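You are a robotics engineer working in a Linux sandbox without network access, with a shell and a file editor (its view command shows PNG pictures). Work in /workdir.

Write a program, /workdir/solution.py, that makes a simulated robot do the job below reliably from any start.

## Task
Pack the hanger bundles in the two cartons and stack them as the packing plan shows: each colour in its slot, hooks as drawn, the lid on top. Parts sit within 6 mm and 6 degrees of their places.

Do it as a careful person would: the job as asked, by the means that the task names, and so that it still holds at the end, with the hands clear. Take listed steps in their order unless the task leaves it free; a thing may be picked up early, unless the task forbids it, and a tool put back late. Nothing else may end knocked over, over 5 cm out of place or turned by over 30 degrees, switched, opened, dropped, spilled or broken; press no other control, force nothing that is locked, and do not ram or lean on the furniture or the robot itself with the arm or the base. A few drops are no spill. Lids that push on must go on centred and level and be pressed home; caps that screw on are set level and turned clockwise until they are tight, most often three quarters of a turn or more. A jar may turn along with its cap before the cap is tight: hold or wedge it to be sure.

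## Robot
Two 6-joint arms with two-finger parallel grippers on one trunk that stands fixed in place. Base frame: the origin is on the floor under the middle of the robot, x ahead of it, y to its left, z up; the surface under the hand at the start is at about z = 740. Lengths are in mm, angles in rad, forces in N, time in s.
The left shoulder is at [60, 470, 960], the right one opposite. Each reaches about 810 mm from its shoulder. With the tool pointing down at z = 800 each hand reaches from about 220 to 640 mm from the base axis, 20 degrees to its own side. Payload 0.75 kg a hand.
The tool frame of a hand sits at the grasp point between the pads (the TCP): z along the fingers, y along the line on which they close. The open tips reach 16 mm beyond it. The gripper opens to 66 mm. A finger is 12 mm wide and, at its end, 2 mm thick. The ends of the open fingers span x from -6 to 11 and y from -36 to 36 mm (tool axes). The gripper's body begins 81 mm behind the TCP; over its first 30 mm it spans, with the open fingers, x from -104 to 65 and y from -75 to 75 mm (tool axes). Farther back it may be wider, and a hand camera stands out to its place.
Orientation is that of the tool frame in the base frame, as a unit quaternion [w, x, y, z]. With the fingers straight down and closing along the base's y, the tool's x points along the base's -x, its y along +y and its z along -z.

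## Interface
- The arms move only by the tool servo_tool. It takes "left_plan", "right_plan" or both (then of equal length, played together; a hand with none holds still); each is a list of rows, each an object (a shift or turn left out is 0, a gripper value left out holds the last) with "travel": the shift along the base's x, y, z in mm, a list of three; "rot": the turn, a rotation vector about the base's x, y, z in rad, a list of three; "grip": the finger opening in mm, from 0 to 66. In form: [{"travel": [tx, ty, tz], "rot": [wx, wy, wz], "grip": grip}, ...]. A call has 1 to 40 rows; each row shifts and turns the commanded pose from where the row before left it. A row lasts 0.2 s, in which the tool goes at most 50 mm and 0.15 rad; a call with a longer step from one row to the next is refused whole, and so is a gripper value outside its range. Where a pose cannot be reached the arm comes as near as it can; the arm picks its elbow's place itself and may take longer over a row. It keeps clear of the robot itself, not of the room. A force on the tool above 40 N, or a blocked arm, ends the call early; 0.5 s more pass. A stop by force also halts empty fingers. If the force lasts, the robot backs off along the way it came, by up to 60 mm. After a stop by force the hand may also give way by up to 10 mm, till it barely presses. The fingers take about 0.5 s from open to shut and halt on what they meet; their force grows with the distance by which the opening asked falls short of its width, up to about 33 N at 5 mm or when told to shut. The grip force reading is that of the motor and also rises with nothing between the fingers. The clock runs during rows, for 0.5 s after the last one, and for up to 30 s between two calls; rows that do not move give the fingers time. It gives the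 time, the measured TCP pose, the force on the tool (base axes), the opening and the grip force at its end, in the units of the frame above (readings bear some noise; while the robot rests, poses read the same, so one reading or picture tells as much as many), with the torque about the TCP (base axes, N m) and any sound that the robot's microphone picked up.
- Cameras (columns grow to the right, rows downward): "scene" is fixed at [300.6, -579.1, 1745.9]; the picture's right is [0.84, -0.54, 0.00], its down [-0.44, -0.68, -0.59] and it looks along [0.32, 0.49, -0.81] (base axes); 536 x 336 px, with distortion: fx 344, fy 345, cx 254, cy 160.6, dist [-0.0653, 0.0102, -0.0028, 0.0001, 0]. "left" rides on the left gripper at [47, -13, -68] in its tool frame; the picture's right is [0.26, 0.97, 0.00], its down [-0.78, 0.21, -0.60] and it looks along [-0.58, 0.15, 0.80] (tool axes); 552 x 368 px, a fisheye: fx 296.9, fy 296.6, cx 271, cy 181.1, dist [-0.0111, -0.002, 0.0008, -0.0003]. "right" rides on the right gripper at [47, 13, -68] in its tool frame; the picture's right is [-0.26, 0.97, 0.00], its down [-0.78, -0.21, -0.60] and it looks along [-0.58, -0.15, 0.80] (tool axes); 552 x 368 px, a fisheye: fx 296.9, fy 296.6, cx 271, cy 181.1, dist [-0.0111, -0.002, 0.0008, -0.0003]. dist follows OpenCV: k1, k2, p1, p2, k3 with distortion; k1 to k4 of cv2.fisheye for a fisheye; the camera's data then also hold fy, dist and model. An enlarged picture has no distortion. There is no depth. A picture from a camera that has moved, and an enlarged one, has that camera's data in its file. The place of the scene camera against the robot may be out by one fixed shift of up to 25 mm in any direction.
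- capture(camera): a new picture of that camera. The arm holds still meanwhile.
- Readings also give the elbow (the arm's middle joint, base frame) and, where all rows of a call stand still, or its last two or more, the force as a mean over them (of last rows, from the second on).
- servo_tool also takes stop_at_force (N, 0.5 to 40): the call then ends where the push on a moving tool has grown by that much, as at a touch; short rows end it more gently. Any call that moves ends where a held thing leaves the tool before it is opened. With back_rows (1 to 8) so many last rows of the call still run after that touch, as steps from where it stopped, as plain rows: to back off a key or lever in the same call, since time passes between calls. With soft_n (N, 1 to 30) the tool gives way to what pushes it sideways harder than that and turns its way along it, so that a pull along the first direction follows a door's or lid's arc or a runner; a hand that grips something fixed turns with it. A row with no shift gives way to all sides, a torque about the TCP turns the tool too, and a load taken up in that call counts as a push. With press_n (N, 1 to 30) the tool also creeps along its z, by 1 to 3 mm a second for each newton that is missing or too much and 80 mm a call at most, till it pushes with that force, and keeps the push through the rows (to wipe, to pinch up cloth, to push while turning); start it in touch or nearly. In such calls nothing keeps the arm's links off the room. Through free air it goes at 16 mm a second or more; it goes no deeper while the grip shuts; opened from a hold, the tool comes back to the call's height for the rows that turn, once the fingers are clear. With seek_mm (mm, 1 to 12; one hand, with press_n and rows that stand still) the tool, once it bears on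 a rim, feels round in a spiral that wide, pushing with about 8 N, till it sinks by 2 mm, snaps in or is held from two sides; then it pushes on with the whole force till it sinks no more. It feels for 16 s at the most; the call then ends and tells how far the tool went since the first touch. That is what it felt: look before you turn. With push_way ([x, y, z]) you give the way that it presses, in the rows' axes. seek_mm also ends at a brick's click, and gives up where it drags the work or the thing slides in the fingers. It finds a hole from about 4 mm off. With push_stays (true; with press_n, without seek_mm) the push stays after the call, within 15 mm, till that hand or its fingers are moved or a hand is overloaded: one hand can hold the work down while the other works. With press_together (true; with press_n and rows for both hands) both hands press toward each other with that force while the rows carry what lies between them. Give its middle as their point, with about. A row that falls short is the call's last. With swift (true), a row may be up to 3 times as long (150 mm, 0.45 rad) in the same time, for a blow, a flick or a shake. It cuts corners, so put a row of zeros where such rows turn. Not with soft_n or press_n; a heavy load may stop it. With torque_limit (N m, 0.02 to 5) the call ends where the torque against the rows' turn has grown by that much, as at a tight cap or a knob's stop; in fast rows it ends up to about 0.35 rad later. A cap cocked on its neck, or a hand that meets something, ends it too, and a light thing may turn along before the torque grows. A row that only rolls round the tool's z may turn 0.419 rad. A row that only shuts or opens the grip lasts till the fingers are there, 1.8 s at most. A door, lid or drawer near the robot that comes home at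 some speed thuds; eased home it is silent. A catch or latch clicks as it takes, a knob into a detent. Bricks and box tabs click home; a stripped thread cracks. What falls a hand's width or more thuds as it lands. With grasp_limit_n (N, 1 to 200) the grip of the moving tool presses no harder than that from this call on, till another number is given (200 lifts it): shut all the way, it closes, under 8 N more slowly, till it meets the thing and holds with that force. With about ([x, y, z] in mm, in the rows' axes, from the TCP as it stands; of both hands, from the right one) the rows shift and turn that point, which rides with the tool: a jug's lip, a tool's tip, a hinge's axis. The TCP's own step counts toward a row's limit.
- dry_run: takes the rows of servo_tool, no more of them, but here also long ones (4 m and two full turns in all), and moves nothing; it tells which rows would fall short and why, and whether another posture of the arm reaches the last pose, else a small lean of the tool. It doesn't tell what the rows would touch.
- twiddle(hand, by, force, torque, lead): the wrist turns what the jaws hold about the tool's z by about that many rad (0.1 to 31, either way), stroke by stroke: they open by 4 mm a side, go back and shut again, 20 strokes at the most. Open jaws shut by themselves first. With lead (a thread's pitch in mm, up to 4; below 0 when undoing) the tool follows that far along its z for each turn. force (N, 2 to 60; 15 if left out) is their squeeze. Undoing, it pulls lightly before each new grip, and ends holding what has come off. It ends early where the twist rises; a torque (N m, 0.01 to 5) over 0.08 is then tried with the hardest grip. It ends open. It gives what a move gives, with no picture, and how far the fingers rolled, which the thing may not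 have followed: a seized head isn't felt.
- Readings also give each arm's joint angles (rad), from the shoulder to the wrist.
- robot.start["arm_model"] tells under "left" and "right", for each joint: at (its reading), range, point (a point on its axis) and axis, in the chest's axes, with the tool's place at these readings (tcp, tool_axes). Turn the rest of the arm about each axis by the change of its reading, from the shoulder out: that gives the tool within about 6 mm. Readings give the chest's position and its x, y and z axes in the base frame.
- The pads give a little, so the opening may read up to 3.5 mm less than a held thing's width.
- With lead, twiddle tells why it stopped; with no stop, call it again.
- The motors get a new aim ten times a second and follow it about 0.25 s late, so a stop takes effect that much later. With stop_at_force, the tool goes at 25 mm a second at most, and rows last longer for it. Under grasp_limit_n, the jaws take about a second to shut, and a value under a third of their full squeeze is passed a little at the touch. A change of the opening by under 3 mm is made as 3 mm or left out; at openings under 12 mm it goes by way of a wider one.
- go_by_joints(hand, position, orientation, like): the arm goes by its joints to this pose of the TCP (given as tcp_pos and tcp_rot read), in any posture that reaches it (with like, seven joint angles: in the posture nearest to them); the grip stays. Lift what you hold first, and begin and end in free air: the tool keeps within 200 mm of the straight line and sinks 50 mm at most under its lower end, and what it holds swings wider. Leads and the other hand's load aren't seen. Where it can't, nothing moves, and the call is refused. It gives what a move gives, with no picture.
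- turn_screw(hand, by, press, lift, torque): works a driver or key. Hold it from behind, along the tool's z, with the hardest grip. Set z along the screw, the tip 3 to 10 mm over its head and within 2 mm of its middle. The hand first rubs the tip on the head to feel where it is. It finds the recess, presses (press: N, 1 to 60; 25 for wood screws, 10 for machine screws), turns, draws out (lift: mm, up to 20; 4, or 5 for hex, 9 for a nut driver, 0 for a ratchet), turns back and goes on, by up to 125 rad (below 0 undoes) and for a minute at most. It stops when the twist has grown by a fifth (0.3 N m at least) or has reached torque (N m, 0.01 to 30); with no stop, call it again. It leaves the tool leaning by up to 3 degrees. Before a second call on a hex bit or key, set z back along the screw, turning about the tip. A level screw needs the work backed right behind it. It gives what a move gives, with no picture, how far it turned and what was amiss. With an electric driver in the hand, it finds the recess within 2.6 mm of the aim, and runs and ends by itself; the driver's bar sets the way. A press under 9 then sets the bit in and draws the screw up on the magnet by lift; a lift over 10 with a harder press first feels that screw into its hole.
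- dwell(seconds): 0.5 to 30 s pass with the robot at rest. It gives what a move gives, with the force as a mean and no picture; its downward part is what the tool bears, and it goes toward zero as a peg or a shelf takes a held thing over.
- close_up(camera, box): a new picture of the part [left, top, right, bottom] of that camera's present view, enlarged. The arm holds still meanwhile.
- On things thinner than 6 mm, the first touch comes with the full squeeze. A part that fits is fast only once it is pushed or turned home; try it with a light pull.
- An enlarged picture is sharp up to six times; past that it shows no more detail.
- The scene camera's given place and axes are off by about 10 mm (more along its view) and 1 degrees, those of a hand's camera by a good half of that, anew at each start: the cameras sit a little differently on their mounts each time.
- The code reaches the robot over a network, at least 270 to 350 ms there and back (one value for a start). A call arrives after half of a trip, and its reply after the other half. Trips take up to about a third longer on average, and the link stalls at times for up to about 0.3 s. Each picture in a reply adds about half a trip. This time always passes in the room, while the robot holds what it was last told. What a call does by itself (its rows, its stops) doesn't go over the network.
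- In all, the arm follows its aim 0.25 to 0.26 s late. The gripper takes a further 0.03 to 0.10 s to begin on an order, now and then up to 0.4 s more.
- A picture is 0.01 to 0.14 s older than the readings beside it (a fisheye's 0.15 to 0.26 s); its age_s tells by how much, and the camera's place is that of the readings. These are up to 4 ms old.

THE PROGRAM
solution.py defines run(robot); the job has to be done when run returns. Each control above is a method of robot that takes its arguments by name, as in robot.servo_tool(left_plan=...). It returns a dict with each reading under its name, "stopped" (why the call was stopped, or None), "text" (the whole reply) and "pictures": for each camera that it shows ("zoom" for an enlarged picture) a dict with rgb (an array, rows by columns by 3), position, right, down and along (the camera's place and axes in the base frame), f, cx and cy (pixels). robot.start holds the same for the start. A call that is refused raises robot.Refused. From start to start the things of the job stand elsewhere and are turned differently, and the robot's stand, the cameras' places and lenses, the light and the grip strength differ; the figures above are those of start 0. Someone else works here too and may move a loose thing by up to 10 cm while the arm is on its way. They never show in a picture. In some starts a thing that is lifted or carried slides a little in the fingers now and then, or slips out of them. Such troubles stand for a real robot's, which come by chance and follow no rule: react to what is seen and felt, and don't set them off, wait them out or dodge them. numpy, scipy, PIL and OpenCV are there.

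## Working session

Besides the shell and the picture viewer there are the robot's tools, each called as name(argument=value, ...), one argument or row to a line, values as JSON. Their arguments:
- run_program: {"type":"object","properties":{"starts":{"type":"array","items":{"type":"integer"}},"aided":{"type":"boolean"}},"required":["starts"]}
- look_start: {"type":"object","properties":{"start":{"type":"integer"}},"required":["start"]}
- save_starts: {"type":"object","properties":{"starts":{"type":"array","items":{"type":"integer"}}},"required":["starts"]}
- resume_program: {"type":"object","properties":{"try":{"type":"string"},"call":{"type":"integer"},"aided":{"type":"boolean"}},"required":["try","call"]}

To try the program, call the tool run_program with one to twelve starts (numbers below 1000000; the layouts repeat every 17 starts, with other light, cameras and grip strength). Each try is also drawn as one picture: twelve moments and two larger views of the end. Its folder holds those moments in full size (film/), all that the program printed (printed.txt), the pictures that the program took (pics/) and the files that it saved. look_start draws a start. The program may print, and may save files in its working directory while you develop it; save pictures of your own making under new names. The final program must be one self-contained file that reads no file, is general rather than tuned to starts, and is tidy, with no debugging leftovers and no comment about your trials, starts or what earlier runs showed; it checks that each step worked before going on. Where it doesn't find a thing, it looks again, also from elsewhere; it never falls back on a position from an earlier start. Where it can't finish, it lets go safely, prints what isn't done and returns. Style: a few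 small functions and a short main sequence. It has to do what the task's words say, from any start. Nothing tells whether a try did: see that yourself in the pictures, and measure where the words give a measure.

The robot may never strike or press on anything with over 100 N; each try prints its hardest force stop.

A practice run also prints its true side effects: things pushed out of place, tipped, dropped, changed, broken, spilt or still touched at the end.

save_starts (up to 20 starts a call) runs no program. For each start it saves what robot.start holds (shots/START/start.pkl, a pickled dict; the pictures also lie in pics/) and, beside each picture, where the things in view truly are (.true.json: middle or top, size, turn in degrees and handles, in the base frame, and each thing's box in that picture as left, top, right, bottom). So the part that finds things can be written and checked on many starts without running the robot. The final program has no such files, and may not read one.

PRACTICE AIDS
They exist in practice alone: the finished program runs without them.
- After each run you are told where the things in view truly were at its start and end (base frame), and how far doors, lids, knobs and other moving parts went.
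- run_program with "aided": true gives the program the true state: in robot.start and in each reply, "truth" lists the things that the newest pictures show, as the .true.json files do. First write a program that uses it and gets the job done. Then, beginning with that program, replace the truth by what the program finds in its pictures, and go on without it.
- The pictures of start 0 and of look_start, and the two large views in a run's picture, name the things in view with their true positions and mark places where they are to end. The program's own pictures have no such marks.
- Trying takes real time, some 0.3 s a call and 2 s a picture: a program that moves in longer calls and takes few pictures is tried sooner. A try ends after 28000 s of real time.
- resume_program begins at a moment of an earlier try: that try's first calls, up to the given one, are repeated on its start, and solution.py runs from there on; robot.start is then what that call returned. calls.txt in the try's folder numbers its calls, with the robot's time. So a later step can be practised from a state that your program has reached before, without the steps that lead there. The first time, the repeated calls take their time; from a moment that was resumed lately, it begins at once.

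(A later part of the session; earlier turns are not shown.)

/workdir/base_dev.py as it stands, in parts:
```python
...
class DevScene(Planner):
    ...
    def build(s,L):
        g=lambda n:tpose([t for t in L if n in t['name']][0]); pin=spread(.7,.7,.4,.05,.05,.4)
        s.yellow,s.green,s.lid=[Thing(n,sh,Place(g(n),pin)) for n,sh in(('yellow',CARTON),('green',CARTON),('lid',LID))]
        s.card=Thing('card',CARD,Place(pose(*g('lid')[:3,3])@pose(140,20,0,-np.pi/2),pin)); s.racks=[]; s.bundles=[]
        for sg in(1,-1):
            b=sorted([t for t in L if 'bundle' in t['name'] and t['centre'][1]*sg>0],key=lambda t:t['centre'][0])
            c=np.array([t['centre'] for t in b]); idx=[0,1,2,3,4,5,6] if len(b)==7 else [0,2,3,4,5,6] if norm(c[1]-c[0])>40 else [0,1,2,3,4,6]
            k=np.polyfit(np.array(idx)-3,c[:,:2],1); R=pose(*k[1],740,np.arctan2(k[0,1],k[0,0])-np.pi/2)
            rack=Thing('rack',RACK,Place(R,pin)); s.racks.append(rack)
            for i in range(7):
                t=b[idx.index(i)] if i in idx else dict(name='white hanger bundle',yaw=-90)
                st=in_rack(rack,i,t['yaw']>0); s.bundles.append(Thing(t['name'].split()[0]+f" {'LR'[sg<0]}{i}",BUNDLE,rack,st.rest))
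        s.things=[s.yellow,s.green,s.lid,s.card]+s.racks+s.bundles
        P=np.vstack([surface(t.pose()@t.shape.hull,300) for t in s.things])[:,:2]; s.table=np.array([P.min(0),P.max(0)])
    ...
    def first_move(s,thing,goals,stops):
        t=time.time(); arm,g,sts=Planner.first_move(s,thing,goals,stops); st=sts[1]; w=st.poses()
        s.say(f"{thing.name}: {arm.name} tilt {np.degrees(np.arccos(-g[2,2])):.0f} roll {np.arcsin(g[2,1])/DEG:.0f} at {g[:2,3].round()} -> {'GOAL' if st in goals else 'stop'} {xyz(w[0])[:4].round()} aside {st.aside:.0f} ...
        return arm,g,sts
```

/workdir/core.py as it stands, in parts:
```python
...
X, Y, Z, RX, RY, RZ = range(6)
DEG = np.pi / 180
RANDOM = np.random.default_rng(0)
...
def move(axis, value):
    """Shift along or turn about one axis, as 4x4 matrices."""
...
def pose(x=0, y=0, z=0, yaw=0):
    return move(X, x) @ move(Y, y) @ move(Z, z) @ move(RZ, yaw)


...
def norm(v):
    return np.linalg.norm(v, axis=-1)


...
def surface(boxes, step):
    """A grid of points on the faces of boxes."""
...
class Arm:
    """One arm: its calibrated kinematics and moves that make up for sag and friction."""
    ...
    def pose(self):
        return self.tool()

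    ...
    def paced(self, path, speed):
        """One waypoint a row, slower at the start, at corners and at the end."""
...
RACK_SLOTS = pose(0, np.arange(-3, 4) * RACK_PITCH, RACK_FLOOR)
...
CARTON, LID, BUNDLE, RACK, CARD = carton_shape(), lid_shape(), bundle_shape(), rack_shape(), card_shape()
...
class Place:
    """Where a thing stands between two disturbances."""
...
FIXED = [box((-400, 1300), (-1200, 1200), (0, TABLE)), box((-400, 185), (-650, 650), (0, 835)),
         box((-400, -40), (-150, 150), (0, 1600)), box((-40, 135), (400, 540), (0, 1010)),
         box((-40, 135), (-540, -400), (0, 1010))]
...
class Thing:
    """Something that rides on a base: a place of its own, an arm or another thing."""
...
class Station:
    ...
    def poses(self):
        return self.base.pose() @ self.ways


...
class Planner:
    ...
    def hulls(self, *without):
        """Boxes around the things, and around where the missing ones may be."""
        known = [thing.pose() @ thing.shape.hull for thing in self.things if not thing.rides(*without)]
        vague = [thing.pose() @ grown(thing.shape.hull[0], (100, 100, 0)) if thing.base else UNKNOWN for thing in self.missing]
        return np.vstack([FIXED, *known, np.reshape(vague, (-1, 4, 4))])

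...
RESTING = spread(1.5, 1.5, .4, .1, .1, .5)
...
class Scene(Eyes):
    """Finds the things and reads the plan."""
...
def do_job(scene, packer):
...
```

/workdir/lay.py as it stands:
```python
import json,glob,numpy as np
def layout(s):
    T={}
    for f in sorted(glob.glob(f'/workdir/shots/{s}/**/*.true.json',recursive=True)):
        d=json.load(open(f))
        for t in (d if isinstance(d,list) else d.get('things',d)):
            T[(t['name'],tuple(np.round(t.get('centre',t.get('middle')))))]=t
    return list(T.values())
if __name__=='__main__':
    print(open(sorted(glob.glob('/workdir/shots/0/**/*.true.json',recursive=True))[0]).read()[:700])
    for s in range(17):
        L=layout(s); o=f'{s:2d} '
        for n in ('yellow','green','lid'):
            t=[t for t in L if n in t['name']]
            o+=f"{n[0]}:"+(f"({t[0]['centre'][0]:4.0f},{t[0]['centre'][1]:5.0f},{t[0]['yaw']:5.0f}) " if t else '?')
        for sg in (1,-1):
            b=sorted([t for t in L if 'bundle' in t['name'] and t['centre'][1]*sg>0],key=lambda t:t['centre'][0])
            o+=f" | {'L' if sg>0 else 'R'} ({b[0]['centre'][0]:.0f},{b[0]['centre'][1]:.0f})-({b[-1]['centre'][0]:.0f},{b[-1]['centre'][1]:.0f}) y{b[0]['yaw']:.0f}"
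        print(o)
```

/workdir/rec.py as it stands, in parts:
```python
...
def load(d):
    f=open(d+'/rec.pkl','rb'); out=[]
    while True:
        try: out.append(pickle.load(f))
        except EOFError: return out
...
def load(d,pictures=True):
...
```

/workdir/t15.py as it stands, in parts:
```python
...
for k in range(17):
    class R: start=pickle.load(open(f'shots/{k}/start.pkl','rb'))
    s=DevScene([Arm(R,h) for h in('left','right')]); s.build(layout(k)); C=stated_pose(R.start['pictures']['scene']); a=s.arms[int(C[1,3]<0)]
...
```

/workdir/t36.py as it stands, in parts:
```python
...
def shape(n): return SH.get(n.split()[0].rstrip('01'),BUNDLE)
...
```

```bash
cd /workdir && export OMP_NUM_THREADS=1 && cat > offline.py <<'E'
from core import *
import pickle,sys,time
from lay import layout
def tpose(t): return pose(t['centre'][0],t['centre'][1],t['centre'][2]-t['size'][2]/2,t['yaw']*DEG)
def xyz(T): return np.r_[T[:3,3],Rotation.from_matrix(T[:3,:3]).as_euler('ZYX',degrees=True)]
np.set_printoptions(precision=1,suppress=True,linewidth=190)
class N: rows=calls=moves=0; thick=0
def follow(s,path,speed=42,grip=None,rest=0): N.rows+=len(s.paced(np.vstack([s.q,path]),speed)); N.calls+=1; s.q=np.array(path[-1])
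def grip(s,w): N.calls+=2; s.width=w or N.thick
Arm.follow=follow; Arm.grip=grip
class Off(Scene):
    def measure(s,*a): pass
    def explore(s): pass
    def take_stock(s):
        L=s.L; J=lambda T:T@pose(*RANDOM.normal(0,s.jit,2),0,RANDOM.normal(0,s.jit/200))
        g=lambda n:tpose([t for t in L if n in t['name']][0]); s.missing=[]; s.marks=[]
        for t,n in zip(s.cartons+[s.lid],('yellow','green','lid')): t.base=Place(J(g(n)),RESTING); t.name=n
        s.card.base=Place(pose(*g('lid')[:3,3])@pose(140,20,0,-np.pi/2),RESTING)
        for sg,rack in zip((1,-1),s.racks):
            b=sorted([t for t in L if 'bundle' in t['name'] and t['centre'][1]*sg>0],key=lambda t:t['centre'][0])
            c=np.array([t['centre'] for t in b]); idx=[0,1,2,3,4,5,6] if len(b)==7 else [0,2,3,4,5,6] if norm(c[1]-c[0])>40 else [0,1,2,3,4,6]
            k=np.polyfit(np.array(idx)-3,c[:,:2],1); rack.base=Place(J(pose(*k[1],740,np.arctan2(k[0,1],k[0,0])-np.pi/2)),RESTING)
            for i in range(7):
                t=b[idx.index(i)] if i in idx else dict(name='white hanger bundle',yaw=-90); c=t['name'].split()[0]
                s.stock.append(Thing(c+f" {'LR'[sg<0]}{i}",BUNDLE,rack,RACK_SLOTS[i]@move(RZ,np.pi*(t['yaw']>0)),c))
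        corners=surface(s.hulls()[len(FIXED):],400)[:,:2]; s.table=np.array([corners.min(0),corners.max(0)])
        return [['blue','blue','pink','white','white','gold','gold'],['white','blue','gold','gold','pink','pink','white']]
    def first_move(s,thing,goals,stops):
        t=time.time(); arm,g,sts=Scene.first_move(s,thing,goals,stops); st=sts[1]; w=st.poses(); N.thick=thing.shape.thick; N.moves+=1
        if V>1 or V and thing.shape is not BUNDLE: print(f"   {thing.name}: {arm.name} tilt {np.degrees(np.arccos(-g[2,2])):.0f} roll {np.arcsin(g[2,1])/DEG:.0f} at {g[:2,3].round()} -> {'GOAL' if st in goals else 'stop'} {xyz(w[0])[:4].round()} aside {st.aside:.0f} up {sts[0].ways[2][2,3]:.0f},{w[2][2,3]-w[0][2,3]:.0f} ({time.time()-t:.1f}s)")
        return arm,g,sts
class P(Packer):
    def see_bundle(s,*a): pass
V=sys.argv.count('-v'); Off.jit=sum(float(a[2:]) for a in sys.argv if a[:2]=='-j')
if __name__=='__main__':
  for k in [int(a) for a in sys.argv[1:] if a[0]!='-'] or range(17):
    class R: start=pickle.load(open(f'shots/{k}/start.pkl','rb'))
    s=Off(R); s.L=layout(k); t=time.time(); N.rows=N.calls=N.moves=0
    try: do_job(s,P(s)); print(k,f'ok {time.time()-t:.0f}s rows {N.rows} calls {N.calls} moves {N.moves}',flush=True)
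    except Trouble as e: print(k,'FAILED',e,flush=True)
E
python3 offline.py 0 -v -v; python3 offline.py 1 2 3
```

```text
   yellow: left tilt 0 roll 0 at [-136.    3.] -> GOAL [392.  54. 740. -90.] aside 0 up 20,20 (0.4s)
   blue R0: right tilt 41 roll 0 at [ 7. -0.] -> GOAL [466.  54. 779. -90.] aside -49 up 144,132 (0.1s)
   blue R4: right tilt 35 roll 0 at [ 5. -0.] -> GOAL [441.  54. 779. -90.] aside -49 up 144,132 (0.1s)
   pink R6: right tilt 35 roll 0 at [ 5. -0.] -> GOAL [417.  54. 779. -90.] aside -24 up 144,132 (0.1s)
   white R1: right tilt 35 roll 0 at [ 5. -0.] -> GOAL [392.  54. 779. -90.] aside 0 up 144,132 (0.1s)
   white R5: right tilt 28 roll 0 at [ 4. -0.] -> GOAL [368.  54. 779. -90.] aside -24 up 68,132 (0.1s)
   gold R2: right tilt 28 roll 0 at [ 4. -0.] -> GOAL [344.  54. 779. -90.] aside 0 up 144,132 (0.1s)
   gold R3: right tilt 28 roll 0 at [ 4. -0.] -> GOAL [319.  54. 779. -90.] aside 0 up 68,132 (0.1s)
   green: right tilt 32 roll 0 at [-78.  90.] -> stop [ 756. -178.  740.   31.] aside 0 up 20,20 (0.4s)
   green: right tilt 45 roll 0 at [-76. -90.] -> stop [698. -24. 740.  -8.] aside 0 up 20,20 (0.5s)
   green: left tilt 45 roll 0 at [-76.  90.] -> GOAL [392.  54. 883. -90.] aside 0 up 20,26 (1.1s)
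   white L3: left tilt 35 roll 0 at [-5.  0.] -> GOAL [466.  54. 923. -90.] aside -98 up 144,132 (0.3s)
   blue L4: left tilt 35 roll 0 at [-5.  0.] -> GOAL [441.  54. 923. -90.] aside -73 up 144,132 (0.5s)
   gold L1: left tilt 35 roll 0 at [-5.  0.] -> GOAL [417.  54. 923. -90.] aside -49 up 144,132 (0.5s)
   gold L2: left tilt 35 roll 0 at [-5.  0.] -> GOAL [392.  54. 923. -90.] aside -24 up 68,132 (0.9s)
   pink L0: left tilt 35 roll 0 at [-5.  0.] -> GOAL [368.  54. 923. -90.] aside 0 up 68,132 (0.4s)
   pink L6: left tilt 28 roll 0 at [-4.  0.] -> GOAL [344.  54. 923. -90.] aside 0 up 144,132 (0.2s)
   white L5: left tilt 28 roll 0 at [-4.  0.] -> GOAL [319.  54. 923. -90.] aside 0 up 68,132 (0.3s)
   lid: left tilt 27 roll 17 at [3. 0.] -> GOAL [ 392.   54. 1013.  -90.] aside 0 up 20,40 (1.1s)
0 ok 14s rows 1389 calls 247 moves 19
1 ok 15s rows 1521 calls 262 moves 20
2 ok 11s rows 1556 calls 235 moves 18
3 ok 15s rows 1511 calls 223 moves 17
```

run_program(
  starts=[30,31,32,33],
  aided=true,
)

```text
start 30: the program ran to its end; ended at 1671 s after 823 calls; force stops 0; side effects: none; picture: runs/016_start30/film.png
truly, at the start (base frame, mm): yellow banded carton middle [583.0, -12.0, 816.0], turned -174.0 degrees; green banded carton middle [780.0, -329.0, 816.0], turned 30.0 degrees; carton lid middle [641.0, 287.0, 765.0], turned -90.0 degrees; gold hanger bundle middle [410.0, -335.0, 808.0], turned -84.0 degrees; gold hanger bundle middle [382.0, 299.0, 808.0], turned -92.0 degrees; white hanger bundle middle [497.0, -326.0, 808.0], turned -84.0 degrees; white hanger bundle middle [469.0, 296.0, 808.0], turned 88.0 degrees; pink hanger bundle middle [324.0, 301.0, 808.0], turned -92.0 degrees; blue hanger bundle middle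 [353.0, -341.0, 808.0], turned -84.0 degrees; blue hanger bundle middle [468.0, -329.0, 808.0], turned -84.0 degrees; white hanger bundle middle [411.0, 298.0, 808.0], turned -92.0 degrees; pink hanger bundle middle [526.0, -323.0, 808.0], turned -84.0 degrees; pink hanger bundle middle [498.0, 295.0, 808.0], turned -92.0 degrees; gold hanger bundle middle [353.0, 300.0, 808.0], turned 88.0 degrees; gold hanger bundle middle [439.0, -332.0, 808.0], turned 96.0 degrees; blue hanger bundle middle [440.0, 297.0, 808.0], turned -92.0 degrees
truly, at the end (base frame, mm): yellow banded carton middle [386.0, 6.0, 816.0], turned -89.0 degrees; green banded carton middle [386.0, 6.0, 960.0], turned -89.0 degrees; carton lid middle [434.0, 8.0, 1046.0], turned -89.0 degrees; white hanger bundle middle [314.0, 4.0, 961.0], turned -89.0 degrees; bundle holder middle [439.0, -332.0, 766.0], turned -84.0 degrees; bundle holder middle [411.0, 298.0, 766.0], turned -92.0 degrees
the upper carton is not seen where it should be: trying again
TROUBLE cannot make out the upper carton

start 31: the program ran to its end; ended at 775 s after 454 calls; force stops 0; side effects: none; picture: runs/016_start31/film.png
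truly, at the start (base frame, mm): yellow banded carton middle [517.0, 49.0, 816.0], turned -5.0 degrees; green banded carton middle [706.0, -291.0, 816.0], turned 129.0 degrees; carton lid middle [648.0, 386.0, 765.0], turned -88.0 degrees; gold hanger bundle middle [370.0, -300.0, 808.0], turned -94.0 degrees; gold hanger bundle middle [374.0, 407.0, 808.0], turned -97.0 degrees; white hanger bundle middle [457.0, -306.0, 808.0], turned -94.0 degrees; white hanger bundle middle [461.0, 397.0, 808.0], turned 83.0 degrees; pink hanger bundle middle [317.0, 414.0, 808.0], turned -97.0 degrees; blue hanger bundle middle [312.0, -296.0, 808.0], turned -94.0 degrees; blue hanger bundle middle [428.0, -304.0, 808.0], turned -94.0 degrees; white hanger bundle middle [403.0, 404.0, 808.0], turned -97.0 degrees; pink hanger bundle middle [486.0, -308.0, 808.0], turned -94.0 degrees; pink hanger bundle middle [489.0, 394.0, 808.0], turned -97.0 degrees; gold hanger bundle middle [345.0, 411.0, 808.0], turned 83.0 degrees; gold hanger bundle middle [399.0, -302.0, 808.0], turned 86.0 degrees; blue hanger bundle middle [432.0, 401.0, 808.0], turned -97.0 degrees
truly, at the end (base frame, mm): yellow banded carton middle [367.0, 26.0, 816.0], turned -89.0 degrees; green banded carton middle [366.0, 25.0, 960.0], turned -89.0 degrees; carton lid middle [661.0, 22.0, 765.0], turned -49.0 degrees; gold hanger bundle middle [390.0, 28.0, 961.0], turned -89.0 degrees; white hanger bundle middle [439.0, 24.0, 961.0], turned -89.0 degrees; pink hanger bundle middle [317.0, 25.0, 961.0], turned -89.0 degrees; white hanger bundle middle [295.0, 21.0, 961.0], turned -89.0 degrees; pink hanger bundle middle [341.0, 26.0, 961.0], turned -89.0 degrees; gold hanger bundle middle [366.0, 25.0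, 961.0], turned -89.0 degrees; blue hanger bundle middle [415.0, 26.0, 961.0], turned -89.0 degrees; bundle holder middle [403.0, 404.0, 766.0], turned -97.0 degrees; bundle holder middle [399.0, -302.0, 766.0], turned -94.0 degrees
the upper carton is not seen where it should be: trying again
the upper carton is not seen where it should be: trying again
the lid is not seen where it should be: trying again
TROUBLE no way to move the lid

start 32: the program ran to its end; ended at 815 s after 429 calls; force stops 0; side effects: none; picture: runs/016_start32/film.png
truly, at the start (base frame, mm): yellow banded carton middle [424.0, -28.0, 816.0], turned -36.0 degrees; green banded carton middle [626.0, -378.0, 816.0], turned -92.0 degrees; carton lid middle [597.0, 305.0, 765.0], turned -91.0 degrees; gold hanger bundle middle [307.0, -337.0, 808.0], turned -90.0 degrees; gold hanger bundle middle [321.0, 295.0, 808.0], turned -80.0 degrees; white hanger bundle middle [394.0, -337.0, 808.0], turned -90.0 degrees; white hanger bundle middle [407.0, 310.0, 808.0], turned 100.0 degrees; pink hanger bundle middle [264.0, 285.0, 808.0], turned -80.0 degrees; blue hanger bundle middle [249.0, -337.0, 808.0], turned -90.0 degrees; blue hanger bundle middle [365.0, -337.0, 808.0], turned -90.0 degrees; white hanger bundle middle [350.0, 300.0, 808.0], turned -80.0 degrees; pink hanger bundle middle [423.0, -336.0, 808.0], turned -90.0 degrees; pink hanger bundle middle [435.0, 315.0, 808.0], turned -80.0 degrees; gold hanger bundle middle [292.0, 290.0, 808.0], turned 100.0 degrees; gold hanger bundle middle [336.0, -337.0, 808.0], turned 90.0 degrees; blue hanger bundle middle [378.0, 305.0, 808.0], turned -80.0 degrees
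truly, at the end (base frame, mm): yellow banded carton middle [307.0, -4.0, 816.0], turned 92.0 degrees; green banded carton middle [307.0, -5.0, 960.0], turned 91.0 degrees; carton lid middle [307.0, -6.0, 1039.0], turned -88.0 degrees; bundle holder middle [336.0, -337.0, 766.0], turned -90.0 degrees; bundle holder middle [350.0, 300.0, 766.0], turned -80.0 degrees
done

start 33: the program ran to its end; ended at 339 s after 173 calls; force stops 1, the hardest at 41 N; side effects: none; picture: runs/016_start33/film.png
truly, at the start (base frame, mm): yellow banded carton middle [517.0, 75.0, 816.0], turned 5.0 degrees; green banded carton middle [775.0, -243.0, 816.0], turned -88.0 degrees; carton lid middle [640.0, 412.0, 765.0], turned -88.0 degrees; gold hanger bundle middle [391.0, -240.0, 808.0], turned -88.0 degrees; gold hanger bundle middle [352.0, 469.0, 808.0], turned -92.0 degrees; white hanger bundle middle [478.0, -238.0, 808.0], turned -88.0 degrees; white hanger bundle middle [439.0, 466.0, 808.0], turned 88.0 degrees; pink hanger bundle middle [294.0, 471.0, 808.0], turned -92.0 degrees; blue hanger bundle middle [333.0, -242.0, 808.0], turned -88.0 degrees; blue hanger bundle middle [449.0, -239.0, 808.0], turned -88.0 degrees; white hanger bundle middle [381.0, 468.0, 808.0], turned -92.0 degrees; pink hanger bundle middle [507.0, -237.0, 808.0], turned -88.0 degrees; pink hanger bundle middle [468.0, 466.0, 808.0], turned -92.0 degrees; gold hanger bundle middle [323.0, 470.0, 808.0], turned 88.0 degrees; gold hanger bundle middle [420.0, -240.0, 808.0], turned 92.0 degrees; blue hanger bundle middle [410.0, 467.0, 808.0], turned -92.0 degrees
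truly, at the end (base frame, mm): yellow banded carton middle [358.0, 53.0, 816.0], turned -90.0 degrees; green banded carton middle [775.0, -243.0, 816.0], turned -88.0 degrees; carton lid middle [640.0, 412.0, 765.0], turned -88.0 degrees; gold hanger bundle middle [391.0, -240.0, 808.0], turned -88.0 degrees; gold hanger bundle middle [352.0, 469.0, 808.0], turned -92.0 degrees; white hanger bundle middle [358.0, 52.0, 817.0], turned -91.0 degrees; white hanger bundle middle [439.0, 466.0, 808.0], turned 88.0 degrees; pink hanger bundle middle [294.0, 471.0, 808.0], turned -92.0 degrees; blue hanger bundle middle [406.0, 52.0, 817.0], turned -90.0 degrees; blue hanger bundle middle [431.0, 53.0, 817.0], turned -91.0 degrees; white hanger bundle middle [381.0, 468.0, 808.0], turned -92.0 degrees; pink hanger bundle middle [381.0, 52.0, 817.0], turned -90.0 degrees; pink hanger bundle middle [468.0, 466.0, 808.0], turned -92.0 degrees; gold hanger bundle middle [323.0, 470.0, 808.0], turned 88.0 degrees; gold hanger bundle middle [420.0, -240.0, 808.0], turned 92.0 degrees; blue hanger bundle middle [410.0, 467.0, 808.0], turned -92.0 degrees
the lower carton is not seen where it should be: trying again
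the right arm was stopped: stopped in row 5 (right hand): the force on the tool passed its limit at 41 N (the readings are from after the stop); the commanded pose is now the measured one: trying again
TROUBLE bundle lies badly
```

```bash
cd /workdir; grep -h -E "BAD|SURVEY" runs/016_*/log.txt; sed -n '/SURVEY/,$p' runs/016_start32/log.txt | cut -c1-200 | sed -n '2,48p'; sed -n '/upper carton:/,$p' runs/016_start32/log.txt | cut -c1-220 | head -36; sed -n '/ lid:/,$p' runs/016_start32/log.txt | cut -c1-220
```

```text
 57  159 SURVEY views [14, 12] worst 1.3 bad 0 plan True hooks {0: 14} cpu 11
 49  120 SURVEY views [12, 10] worst 1.2 bad 0 plan True hooks {0: 15} cpu 11
 88  227 SURVEY views [14, 26] worst 2.8 bad 0 plan True hooks {0: 18} cpu 26
 52  145 SURVEY views [12, 10] worst 1.8 bad 0 plan True hooks {0: 20} cpu 23
 88  227 lower carton: right tilt 18 roll 0 at [-136.    8.] from [426. -24.] -> GOAL [307.   3. 740.  90.] aside 0
 91  232   before |r -low 0.61/57 v[2.1] |s +low 0.91/331 v[0.8]
 91  232       lower moved [0.1 -0.1 0.5 -0.1 -0.0 -0.1] err [-0.9 2.1 -0.0] yaw 0.3 tilt 0/0.1 low 740/740
 93  236   near |r +low 0.67/58 v[1.3]
 93  236       lower moved [-1.2 0.3 -0.0 0.1 0.0 -0.0] err [1.4 1.6 -0.0] yaw 0.4 tilt 0/0.0 low 740/740
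100  242   held |r v[12.1] |s +low 0.93/314 v[2.1]
100  242       lower moved [-2.0 -2.2 -0.9 -0.2 1.0 -0.2] err [-1.6 3.2 -2.0] yaw 0.6 tilt 1/1.0 low 752/754
103  249   over |r v[12.2] |s +low 0.89/180 v[2.1]
103  249       lower moved [-2.8 3.7 -4.0 0.3 1.1 0.3] err [-0.5 1.0 1.6] yaw -0.1 tilt 1/1.6 low 753/750
109  257   down from [0.4 0.9 1.2] to [-0.1 -1.0 1.3 -0.2 0.0 -0.0] w 4.5 f [1.3, 0.9, 1.9] err [-1.0 0.3 0.7] yaw 0.1 tilt 0/0.2 low 741/741
113  260   after |r +low 0.71/67 v[1.4] |s +low 0.97/190 v[0.7]
113  260       lower moved [-2.0 0.5 -0.3 0.0 0.1 0.1] err [0.9 -0.0 0.3] yaw -0.0 tilt 0/0.1 low 740/739
113  260 gold bundle: right tilt 20 roll 0 at [-2.  0.] from [ 312. -331.] -> GOAL [379.   2. 779.  90.] aside 0
115  269   before w 26.5 err [1.0 -0.0 0.5] yaw 1.3 tilt 0/0.0 low 744/744
120  277   held w 13.4 err [1.5 1.1 0.9] yaw 0.5 tilt 0/0.6 low 886/885
122  283   over |r +low 0.96/80 v[1.2]
122  283       lower moved [0.2 -0.4 0.2 -0.0 -0.1 -0.0] err [0.9 0.6 0.0] yaw 0.0 tilt 0/0.0 low 740/740
122  283   over w 13.4 err [0.3 1.5 1.5] yaw 0.1 tilt 1/0.6 low 909/908
127  291   down from [0.1 0.6 1.3] to [0.4 0.6 0.0 -0.2 -0.0 -0.1] w 13.4 f [0.8, 2.3, 2.5] err [-0.4 1.0 0.5] yaw 0.1 tilt 0/0.2 low 779/779
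130  294   after err [0.0 -4.3 0.5] yaw 1.0 tilt 0/0.0 low 753/753 {'gold': 7}
130  294 gold bundle: right tilt 20 roll 0 at [-2.  0.] from [ 341. -331.] -> GOAL [355.   2. 779.  90.] aside 0
132  298   before w 27.4 err [-0.3 0.0 0.5] yaw 1.3 tilt 0/0.0 low 744/744
137  305   held w 13.3 err [0.9 -1.9 0.8] yaw 0.1 tilt 1/0.6 low 885/886
139  309   over |r +low 0.92/92 v[1.2]
139  309       lower moved [-0.9 -3.5 0.1 0.0 -0.0 0.7] err [0.5 -0.8 -0.1] yaw 0.3 tilt 0/0.0 low 740/740
139  309   over w 13.3 err [0.6 -0.7 0.5] yaw 0.1 tilt 1/0.3 low 910/911
144  317   !! STANDS from [0.6 0.1 1.9] to [2.2 -2.9 24.6 -0.5 -0.5 -0.6] w 13.3 f [2.8, 1.3, 10.0] err [1.2 0.4 0.8] yaw -0.2 tilt 3/0.7 low 799/803
146  319   over |r +low 0.98/96 v[1.1]
146  319       lower moved [0.3 -0.5 -0.2 -0.0 0.0 0.0] err [1.1 -0.3 0.1] yaw 0.2 tilt 0/0.0 low 740/740
146  319   over w 13.2 err [2.2 -0.1 1.8] yaw 0.2 tilt 2/0.3 low 902/905
151  327   down from [0.1 0.5 1.3] to [-1.0 0.9 0.6 -0.1 0.0 0.3] w 13.2 f [1.6, 2.2, 3.5] err [2.3 -0.5 1.0] yaw -0.1 tilt 3/0.1 low 774/779
154  330   after err [3.0 0.4 0.7] yaw -0.0 tilt 0/0.0 low 753/753 {'gold': 7}
154  330 white bundle: right tilt 20 roll 0 at [-2.  0.] from [ 281. -330.] -> GOAL [335.   1. 779.  91.] aside 0
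156  336   before w 27.2 unlisted?
161  344   held w 13.6 unlisted?
163  350   over |r +low 0.99/100 v[1.1]
163  350       lower moved [-0.2 -0.0 0.2 -0.0 -0.0 0.0] err [1.1 -0.4 -0.0] yaw -0.0 tilt 0/0.0 low 740/740
163  350   over w 13.6 unlisted?
171  361   down from [0.7 0.5 1.7] to [-0.4 0.2 -1.2 0.0 -0.1 -0.1] w 13.6 f [3.4, 2.6, 0.4] unlisted?
174  364   after unlisted? {'white': 7}
174  364 white bundle: right tilt 10 roll 0 at [1. 0.] from [ 397. -332.] -> GOAL [310.   1. 779.  91.] aside 0
176  371   before w 26.6 err [-1.2 -0.0 0.5] yaw 1.3 tilt 0/0.0 low 744/744
181  378   held w 13.7 err [-1.0 0.5 0.7] yaw -0.0 tilt 0/0.4 low 886/886
184  385   over |r +low 0.99/86 v[1.5] |s +low 0.97/187 v[0.7]
184  385       lower moved [-0.8 -0.2 0.0 0.0 0.0 0.0] err [1.9 -0.2 0.0] yaw -0.2 tilt 0/0.1 low 740/740
184  385   over w 13.7 err [-0.4 -0.6 0.2] yaw 0.3 tilt 1/0.7 low 910/910
190  394   down from [0.6 0.2 0.8] to [-0.0 -0.0 0.5 -0.2 -0.1 -0.1] w 13.7 f [1.6, 2.4, 2.0] err [-2.0 0.7 0.0] yaw -0.1 tilt 0/0.2 low 779/779
248  493 upper carton: right tilt 32 roll 0 at [ 11. -90.] from [ 627. -372.] -> GOAL [310.   1. 883.  91.] aside 0
251  500   before |r +upp 0.65/62 v[1.5] |s +upp 0.96/297 v[0.7]
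251  500       upper moved [0.4 0.6 0.2 0.0 -0.0 -0.1] err [-1.0 0.8 0.1] yaw 0.0 tilt 0/0.0 low 740/740
255  504   near |r -upp 0.60/43 v[2.1] |s +upp 0.96/291 v[0.8]
255  504       upper moved [0.1 -0.6 0.1 0.0 0.0 0.0] err [-1.1 1.6 -0.0] yaw -0.0 tilt 0/0.0 low 740/740
260  509   held |r +upp 0.65/30 v[3.3] |s +upp 0.96/286 v[0.8]
260  509       upper moved [-0.4 -1.8 -0.4 -0.7 0.1 -0.2] err [-0.5 0.8 1.5] yaw -0.3 tilt 1/1.4 low 757/756
266  524   over |r +upp 0.83/39 v[3.4 2.1] |s +upp 0.98/211 +low 0.78/126 v[1.4 0.9] |l +upp 0.97/260 +low 0.93/222 v[0.8 0.7]
266  524       upper moved [-0.9 -1.1 -0.8 -0.4 -0.1 0.1] err [0.7 -0.6 1.1] yaw -0.4 tilt 1/0.5 low 908/907
266  524       lower moved [-0.1 0.2 -0.3 -0.1 -0.0 0.1] err [1.3 0.5 0.2] yaw 0.5 tilt 0/0.1 low 740/740
274  532   down from [0.6 1.2 1.4] to [-0.9 -0.8 1.8 -0.2 0.2 0.0] w 4.5 f [12.2, 14.2, 2.9] err [-0.0 0.9 0.4] yaw -0.5 tilt 0/0.3 low 884/884
278  536   after |r +upp 0.79/78 v[3.1 2.1] |s +upp 0.97/194 +low 0.76/59 v[1.1 0.9]
278  536       upper moved [-0.5 0.8 -0.7 -0.0 -0.0 -0.0] err [0.9 -0.5 0.9] yaw 0.6 tilt 0/0.1 low 884/883
278  536       lower moved [-0.8 0.3 0.2 0.1 -0.0 -0.1] err [2.2 0.3 0.0] yaw 0.7 tilt 0/0.0 low 740/740
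278  536 white bundle: left tilt 28 roll 0 at [ 4. -0.] from [351. 306.] -> GOAL [382.   2. 923.  92.] aside 122
281  546   before w 27.0 err [0.1 0.6 0.8] yaw 0.2 tilt 0/0.0 low 744/744
286  554   held w 13.9 err [-0.3 0.7 0.8] yaw 0.3 tilt 1/0.1 low 886/886
288  561   over |l +upp 1.00/136 v[0.8]
288  561       upper moved [0.1 -0.2 -0.0 0.0 -0.0 0.2] err [0.8 -0.2 0.2] yaw 0.4 tilt 0/0.1 low 884/884
288  561   over w 13.9 err [1.4 -0.7 1.0] yaw 0.4 tilt 1/0.4 low 1052/1052
292  569   down from [0.5 0.1 0.9] to [0.3 0.4 0.3 -0.2 0.1 -0.1] w 13.9 f [11.4, -14.4, 2.4] err [1.3 0.4 1.3] yaw 0.5 tilt 0/0.2 low 924/923
295  572   after err [1.8 -0.3 0.7] yaw -0.6 tilt 0/0.1 low 897/897 {'white': 4, 'gold': 1}
295  572 pink bundle: left tilt 28 roll 0 at [ 4. -0.] from [265. 291.] -> GOAL [358.   2. 923.  92.] aside 98
297  580   before w 26.9 err [0.2 0.3 0.8] yaw 0.2 tilt 0/0.0 low 744/744
302  588   held w 13.9 err [0.1 0.9 0.9] yaw -0.1 tilt 1/0.3 low 885/885
304  595   over |l +upp 0.99/135 v[0.8]
304  595       upper moved [0.6 -0.8 0.1 0.0 -0.0 -0.1] err [0.3 0.5 0.2] yaw -0.5 tilt 0/0.0 low 884/884
304  595   over w 13.9 err [1.3 -0.3 0.4] yaw -0.2 tilt 0/0.5 low 1054/1054
307  602   down from [1.5 0.4 0.9] to [-1.4 0.2 1.5 0.0 0.4 0.0] w 13.9 f [10.2, -13.3, 2.5] err [2.0 -0.9 1.2] yaw 0.5 tilt 0/0.4 low 924/924
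310  604   after err [0.3 0.6 0.8] yaw -0.4 tilt 0/0.1 low 897/897 {'pink': 4, 'gold': 1}
310  604 pink bundle: left tilt 35 roll 0 at [ 5. -0.] from [436. 321.] -> GOAL [335.   1. 923.  92.] aside 24
312  612   before w 26.7 err [-0.2 -0.1 0.7] yaw 0.2 tilt 0/0.0 low 744/744
317  619   held w 14.1 err [-0.8 1.0 0.7] yaw 0.3 tilt 1/0.8 low 881/881
319  627   over |l +upp 1.00/113 v[0.9]
319  627       upper moved [-0.1 -0.1 0.0 0.0 0.0 0.2] err [0.6 0.9 0.3] yaw -0.6 tilt 0/0.0 low 884/884
319  627   over w 14.1 err [0.6 -0.5 0.5] yaw 0.1 tilt 0/0.3 low 1053/1053
397  764 lid: left tilt 20 roll 0 at [-3.  0.] from [597. 311.] -> GOAL [ 310.    0. 1013.   92.] aside 0
399  770   before |l +lid 1.00/87 v[0.9]
399  770       lid moved [-0.5 1.4 0.2 -0.0 -0.0 -0.1] err [0.7 -2.2 0.2] yaw 0.4 tilt 0/0.0 low 740/740
401  772   near |l +lid 1.00/73 v[1.1]
401  772       lid moved [-0.3 -0.9 0.1 -0.0 0.0 0.0] err [1.1 -1.1 0.1] yaw 0.4 tilt 0/0.0 low 740/740
405  776   held |l +lid 1.00/55 v[1.7]
405  776       lid moved [0.5 -0.1 -0.1 -0.1 0.2 -0.1] err [0.4 -1.3 1.3] yaw -0.8 tilt 0/0.4 low 761/760
408  782   over |l +lid 1.00/55 v[1.7 2.1] |s +upp 0.64/56 +lid 1.00/197 v[0.7 0.9]
408  782       lid moved [0.3 -0.2 0.0 0.2 -0.0 -0.2] err [0.1 0.0 -0.1] yaw -0.2 tilt 0/0.5 low 1053/1053
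408  782       upper moved [-0.5 0.6 0.2 -0.0 -0.0 -0.1] err [1.5 0.5 0.3] yaw -0.5 tilt 0/0.0 low 884/884
414  790   down from [0.2 0.2 0.4] to [-0.1 -0.1 1.8 -0.1 0.0 -0.1] w 13.0 f [8.8, -16.5, 5.8] err [0.6 0.4 0.4] yaw 0.6 tilt 0/0.2 low 1014/1014
427  810   after |l +lid 1.00/85 v[1.7 2.1] |s +lid 1.00/214 v[0.7 2.1] |r +lid 0.97/226 v[0.6 2.1] |r +lid 0.98/192 v[0.6 2.1] |r +lid 1.00/207 v[0.5 2.1] |r +lid 0.91/183 v[0.5 2.1]
427  810       lid moved [0.3 -0.0 -0.3 0.1 0.1 0.0] err [0.1 0.5 0.6] yaw 0.5 tilt 0/0.1 low 1014/1013
427  810       upper moved [0.0 0.0 0.0 -0.0 0.0 0.0] err [1.5 0.4 0.2] yaw -0.5 tilt 0/0.1 low 884/884
428  814 DONE
```

```bash
cd /workdir && grep -n -E "!!|TROUBLE" runs/016_start3[013]/log.txt | cut -c1-230; sed -n '/ lid:/,$p' runs/016_start30/log.txt | cut -c1-220 | head -24;  sed -n '/ lid:/,$p' runs/016_start31/log.txt | cut -c1-220 | grep -v "try " | head -70
```

```text
runs/016_start30/log.txt:55: 93  212   !! STANDS from [0.2 0.0 1.9] to [-3.6 2.3 26.0 0.3 0.8 -0.3] w 13.4 f [-4.7, -7.2, 4.2] err [-1.1 -0.8 0.6] yaw -0.4 tilt 2/0.8 low 800/804
runs/016_start30/log.txt:159:334  580   !! STANDS from [0.7 0.8 0.9] to [2.2 1.6 27.5 0.4 -0.6 0.1] w 13.4 f [15.0, -12.1, 5.3] err [-0.4 -0.6 1.1] yaw 0.7 tilt 1/0.7 low 949/950
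runs/016_start30/log.txt:220:467  814   over |l +lid 1.00/53 v[1.8 2.1] |s +upp 1.00/27 +lid 1.00/150 v[0.8 2.0] |r -upp 0.17/39! +lid 0.94/199 v[0.7 2.0] |r -upp 0.15/27!! +lid 0.94/127 v[0.6 2.0]
runs/016_start30/log.txt:223:467  814 !!! RECOVER the upper carton is not seen where it should be width 13.1 err [0.6 -0.1 -3.8] yaw 0.0 tilt 0/0.2 low 1044/1048
runs/016_start30/log.txt:224:470  819 !!! lose upper carton
runs/016_start30/log.txt:225:470  819 !!! lose lid
runs/016_start30/log.txt:1617:818 1655     |r -lid 0.00/0!!
runs/016_start30/log.txt:1619:818 1655 !!! lose lid
runs/016_start30/log.txt:1635:822 1667 TROUBLE Traceback (most recent call last):
runs/016_start31/log.txt:99:198  350   !! STANDS from [0.6 0.5 1.8] to [-6.0 5.4 19.3 0.9 1.9 -0.7] w 12.9 f [0.4, -4.3, 18.1] err [1.0 0.0 7.5] yaw -0.7 tilt 3/2.1 low 799/796
runs/016_start31/log.txt:173:357  615   !! STANDS from [1.2 0.7 0.5] to [2.5 2.7 15.9 0.5 -1.7 0.6] w 13.1 f [1.5, 6.1, 19.8] err [0.1 0.1 5.7] yaw 0.7 tilt 6/1.8 low 932/936
runs/016_start31/log.txt:186:392  672   over |l +lid 1.00/58 v[2.0 2.1] |s +upp 0.96/27 +lid 1.00/161 v[0.8 1.4] |r -upp 0.43/35 +lid 0.94/175 v[0.7 1.4] |r -upp 0.33/71! +lid 0.94/196 v[0.6 1.4] |r -upp 0.15/35!! +lid 0.92/196 v[
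runs/016_start31/log.txt:189:392  672 !!! RECOVER the upper carton is not seen where it should be width 13.1 err [-0.0 0.3 -2.9] yaw -0.2 tilt 0/0.7 low 1044/1046
runs/016_start31/log.txt:195:405  691 !!! lose upper carton
runs/016_start31/log.txt:205:427  730   over |l +lid 1.00/60 v[1.9 2.1] |s +lid 1.00/162 v[0.8 2.1] |r -upp 0.17/61! +lid 0.93/199 v[0.7 2.1] |r -upp 0.27/58!! +lid 0.94/197 v[0.6 2.1]
runs/016_start31/log.txt:208:427  730 !!! RECOVER the upper carton is not seen where it should be width 13.1 err [0.0 0.9 0.6] yaw -0.2 tilt 1/0.6 low 1050/1050
runs/016_start31/log.txt:214:443  753 !!! lose upper carton
runs/016_start31/log.txt:218:449  766   before |l -lid 0.01/1! v[2.1] |s -lid 0.00/0!! v[2.1]
runs/016_start31/log.txt:220:449  766 !!! RECOVER the lid is not seen where it should be width 36.1 err [-76.1 44.8 0.0] yaw -0.3 tilt 0/0.0 low 740/740
runs/016_start31/log.txt:221:450  768 !!! lose lid
runs/016_start31/log.txt:224:453  772 TROUBLE Traceback (most recent call last):
runs/016_start33/log.txt:81: 56  157   before |l -low 0.08/11! v[2.1] |s -low 0.07/24!! v[2.1]
runs/016_start33/log.txt:83: 56  157 !!! RECOVER the lower carton is not seen where it should be width 30.0 err [-54.8 82.5 0.0] yaw 1.2 tilt 0/0.0 low 740/740
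runs/016_start33/log.txt:84: 57  159 !!! lose lower carton
runs/016_start33/log.txt:137:160  321 !!! RECOVER the right arm was stopped: stopped in row 5 (right hand): the force on the tool passed its limit at 41 N (the readings are from after the stop); the commanded pose is now the measu
runs/016_start33/log.txt:139:165  331   !! STANDS from [0.2 0.6 0.8] to [1.4 6.7 27.9 1.4 0.9 -0.1] w 11.0 f [1.1, -6.4, 15.1] unlisted?
runs/016_start33/log.txt:141:172  337 !!! believed [ 501.  -235.4  797.9  -87.1   -0.8   -1.1] lies []
runs/016_start33/log.txt:142:172  337 TROUBLE Traceback (most recent call last):
451  781 lid: left tilt 36 roll 8 at [-3.  0.] from [640. 289.] -> GOAL [ 387.    6. 1013.   91.] aside 0
453  787   before |l +lid 1.00/103 v[0.9]
453  787       lid moved [-0.6 0.3 0.0 -0.1 0.0 0.1] err [0.6 -0.3 0.1] yaw -0.5 tilt 0/0.0 low 740/740
455  789   near |l +lid 1.00/72 v[1.3]
455  789       lid moved [-0.2 0.1 0.1 -0.0 -0.0 -0.0] err [0.8 -0.4 0.0] yaw -0.5 tilt 0/0.0 low 740/740
459  794   held |l +lid 0.92/49 v[2.2]
459  794       lid moved [0.4 -3.7 1.0 -4.8 -0.1 4.8] err [0.1 -0.6 0.2] yaw 0.3 tilt 5/4.9 low 821/820
467  814   over |l +lid 1.00/53 v[1.8 2.1] |s +upp 1.00/27 +lid 1.00/150 v[0.8 2.0] |r -upp 0.17/39! +lid 0.94/199 v[0.7 2.0] |r -upp 0.15/27!! +lid 0.94/127 v[0.6 2.0]
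467  814       lid moved [-0.9 0.0 -1.3 0.1 -0.0 0.1] err [0.6 -0.1 -3.8] yaw 0.0 tilt 0/0.2 low 1044/1048
467  814       upper moved [-1.0 -0.4 0.2 0.1 -0.0 0.1] err [0.2 -1.0 -0.0] yaw -0.0 tilt 0/0.0 low 884/884
467  814 !!! RECOVER the upper carton is not seen where it should be width 13.1 err [0.6 -0.1 -3.8] yaw 0.0 tilt 0/0.2 low 1044/1048
470  819 !!! lose upper carton
470  819 !!! lose lid
472  823     |s
472  823     try upper carton [390.  25. 884. -90.]  -upp 0.21/69
472  823     try upper carton [390.  70. 884. -90.]  -upp 0.15/47
472  823     try upper carton [390.  -5. 884. -90.]  -upp 0.23/72
472  823     try lid [ 400. -140.  740.    5.]  -lid 0.35/90
472  823     try lid [ 440. -180.  740.   95.]  -lid 0.26/66
472  823     try lid [ 275. -320.  740.   90.]  -lid 0.28/89
473  823     |s
473  823     try upper carton [390.  25. 884. -90.]  -upp 0.23/76
473  823     try upper carton [390.  70. 884. -90.]  -upp 0.14/44
473  823     try upper carton [390.   0. 884. -90.]  -upp 0.22/71
372  635 lid: left tilt 36 roll 8 at [-3.  0.] from [652. 388.] -> GOAL [ 371.   28. 1013.   91.] aside 0
374  641   before |l +lid 1.00/108 v[0.9]
374  641       lid moved [-0.3 1.0 0.2 -0.1 -0.0 -0.1] err [0.1 -1.3 0.2] yaw 0.3 tilt 0/0.0 low 740/740
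378  646   near |l +lid 0.95/75 v[1.3]
378  646       lid moved [-0.9 -0.5 0.2 -0.0 0.1 -0.0] err [1.1 -0.6 -0.0] yaw 0.3 tilt 0/0.0 low 740/740
382  651   held |l +lid 0.92/54 v[2.1]
382  651       lid moved [0.5 -3.4 0.3 -4.4 -0.2 4.7] err [1.0 -1.5 1.9] yaw 0.6 tilt 4/4.5 low 777/775
392  672   over |l +lid 1.00/58 v[2.0 2.1] |s +upp 0.96/27 +lid 1.00/161 v[0.8 1.4] |r -upp 0.43/35 +lid 0.94/175 v[0.7 1.4] |r -upp 0.33/71! +lid 0.94/196 v[0.6 1.4] |r -upp 0.15/35!! +lid 0.92/196 v[0.6 1.4]
392  672       lid moved [-0.0 -0.9 -1.0 0.2 0.0 0.3] err [-0.0 0.3 -2.9] yaw -0.2 tilt 0/0.7 low 1044/1046
392  672       upper moved [-0.3 -1.3 0.0 0.0 -0.0 -0.2] err [1.4 0.1 0.0] yaw 0.5 tilt 0/0.1 low 884/884
392  672 !!! RECOVER the upper carton is not seen where it should be width 13.1 err [-0.0 0.3 -2.9] yaw -0.2 tilt 0/0.7 low 1044/1046
395  679   over |l +lid 0.87/52 v[1.9]
395  679       lid moved [-0.5 -2.3 -0.8 -2.4 0.6 1.0] err [0.8 0.8 0.3] yaw -0.5 tilt 3/2.4 low 758/757
401  686   down from [0.8 0.9 0.8] to [0.1 -2.7 2.5 -0.8 0.1 0.2] w 13.1 f [-7.9, 0.2, 2.0] err [0.9 0.4 0.5] yaw -0.7 tilt 1/0.8 low 740/741
404  689   after |l +lid 1.00/110 v[1.1]
404  689       lid moved [-0.6 -2.8 -0.5 -0.0 0.1 -0.4] err [1.7 0.9 0.5] yaw -0.2 tilt 0/0.1 low 740/739
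405  691 !!! lose upper carton
407  695     |s
408  695 lid: left tilt 36 roll 8 at [-3.  0.] from [635. 339.] -> GOAL [ 371.   28. 1013.   91.] aside 0
410  701   before |l +lid 1.00/108 v[1.0]
410  701       lid moved [-0.6 0.7 0.4 0.0 -0.1 -0.1] err [0.7 0.0 0.2] yaw -0.0 tilt 0/0.0 low 740/740
414  706   near |l +lid 1.00/80 v[1.2]
414  706       lid moved [-0.0 -0.0 0.1 -0.0 -0.0 0.1] err [0.8 0.1 0.0] yaw -0.1 tilt 0/0.0 low 740/740
419  711   held |l +lid 0.78/46 v[2.0]
419  711       lid moved [0.5 -3.5 0.4 -4.4 -0.3 4.7] err [1.0 -1.6 1.3] yaw -0.0 tilt 5/4.7 low 775/773
427  730   over |l +lid 1.00/60 v[1.9 2.1] |s +lid 1.00/162 v[0.8 2.1] |r -upp 0.17/61! +lid 0.93/199 v[0.7 2.1] |r -upp 0.27/58!! +lid 0.94/197 v[0.6 2.1]
427  730       lid moved [0.9 -0.0 -0.2 -0.0 0.3 0.4] err [0.0 0.9 0.6] yaw -0.2 tilt 1/0.6 low 1050/1050
427  730       upper moved [-0.0 0.0 -0.0 0.0 0.0 -0.0] err [1.3 -0.4 0.0] yaw 0.2 tilt 0/0.0 low 884/884
427  730 !!! RECOVER the upper carton is not seen where it should be width 13.1 err [0.0 0.9 0.6] yaw -0.2 tilt 1/0.6 low 1050/1050
430  738   over |l +lid 0.97/57 v[1.9]
430  738       lid moved [-0.1 -0.5 -0.1 -0.6 0.0 0.5] err [-0.7 -1.4 -0.5] yaw -0.2 tilt 0/0.5 low 755/755
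439  749   down from [0.2 0.4 3.7] to [-0.5 1.1 1.4 -0.1 0.2 -0.3] w 13.1 f [3.8, -2.2, 3.3] err [-0.5 -1.4 -0.4] yaw -0.6 tilt 1/0.2 low 740/741
442  752   after |l +lid 1.00/112 v[1.1]
442  752       lid moved [-1.6 -0.4 -0.5 0.0 -0.0 -0.5] err [0.7 0.2 0.5] yaw -0.3 tilt 0/0.0 low 740/739
443  753 !!! lose upper carton
445  758     |s
446  758 lid: left tilt 47 roll 0 at [-2.  0.] from [648. 111.] -> GOAL [ 371.   28. 1013.   91.] aside 0
449  766   before |l -lid 0.01/1! v[2.1] |s -lid 0.00/0!! v[2.1]
449  766       lid moved [0.0 0.0 0.5 -0.0 0.0 0.0] err [-76.1 44.8 0.0] yaw -0.3 tilt 0/0.0 low 740/740
449  766 !!! RECOVER the lid is not seen where it should be width 36.1 err [-76.1 44.8 0.0] yaw -0.3 tilt 0/0.0 low 740/740
450  768 !!! lose lid
452  772     |s
453  772 TROUBLE Traceback (most recent call last):
  File "solution.py", line 1524, in run
    try: do_job(s,LoggedPacker(s)); s.say('DONE'); print('done')
         ~~~~~~^^^^^^^^^^^^^^^^^^^
  File "solution.py", line 1516, in do_job
    packer.bring(scene.lid, [on_carton(upper, LID_SEAT, turn) for turn in TURNS])
    ~~~~~~~~~~~~^^^^^^^^^^^^^^^^^^^^^^^^^^^^^^^^^^^^^^^^^^^^^^^^^^^^^^^^^^^^^^^^^
  File "solution.py", line 1474, in bring
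    arm, grasp, (start, station, *later) = scene.first_move(thing, goals, stops)
                                           ~~~~~~~~~~~~~~~~^^^^^^^^^^^^^^^^^^^^^
  File "<string>", line 67, in first_move
  File "solution.py", line 1023, in first_move
    raise Trouble(f'no way to move the {thing.name}')
<run_path>.Trouble: no way to move the lid
```

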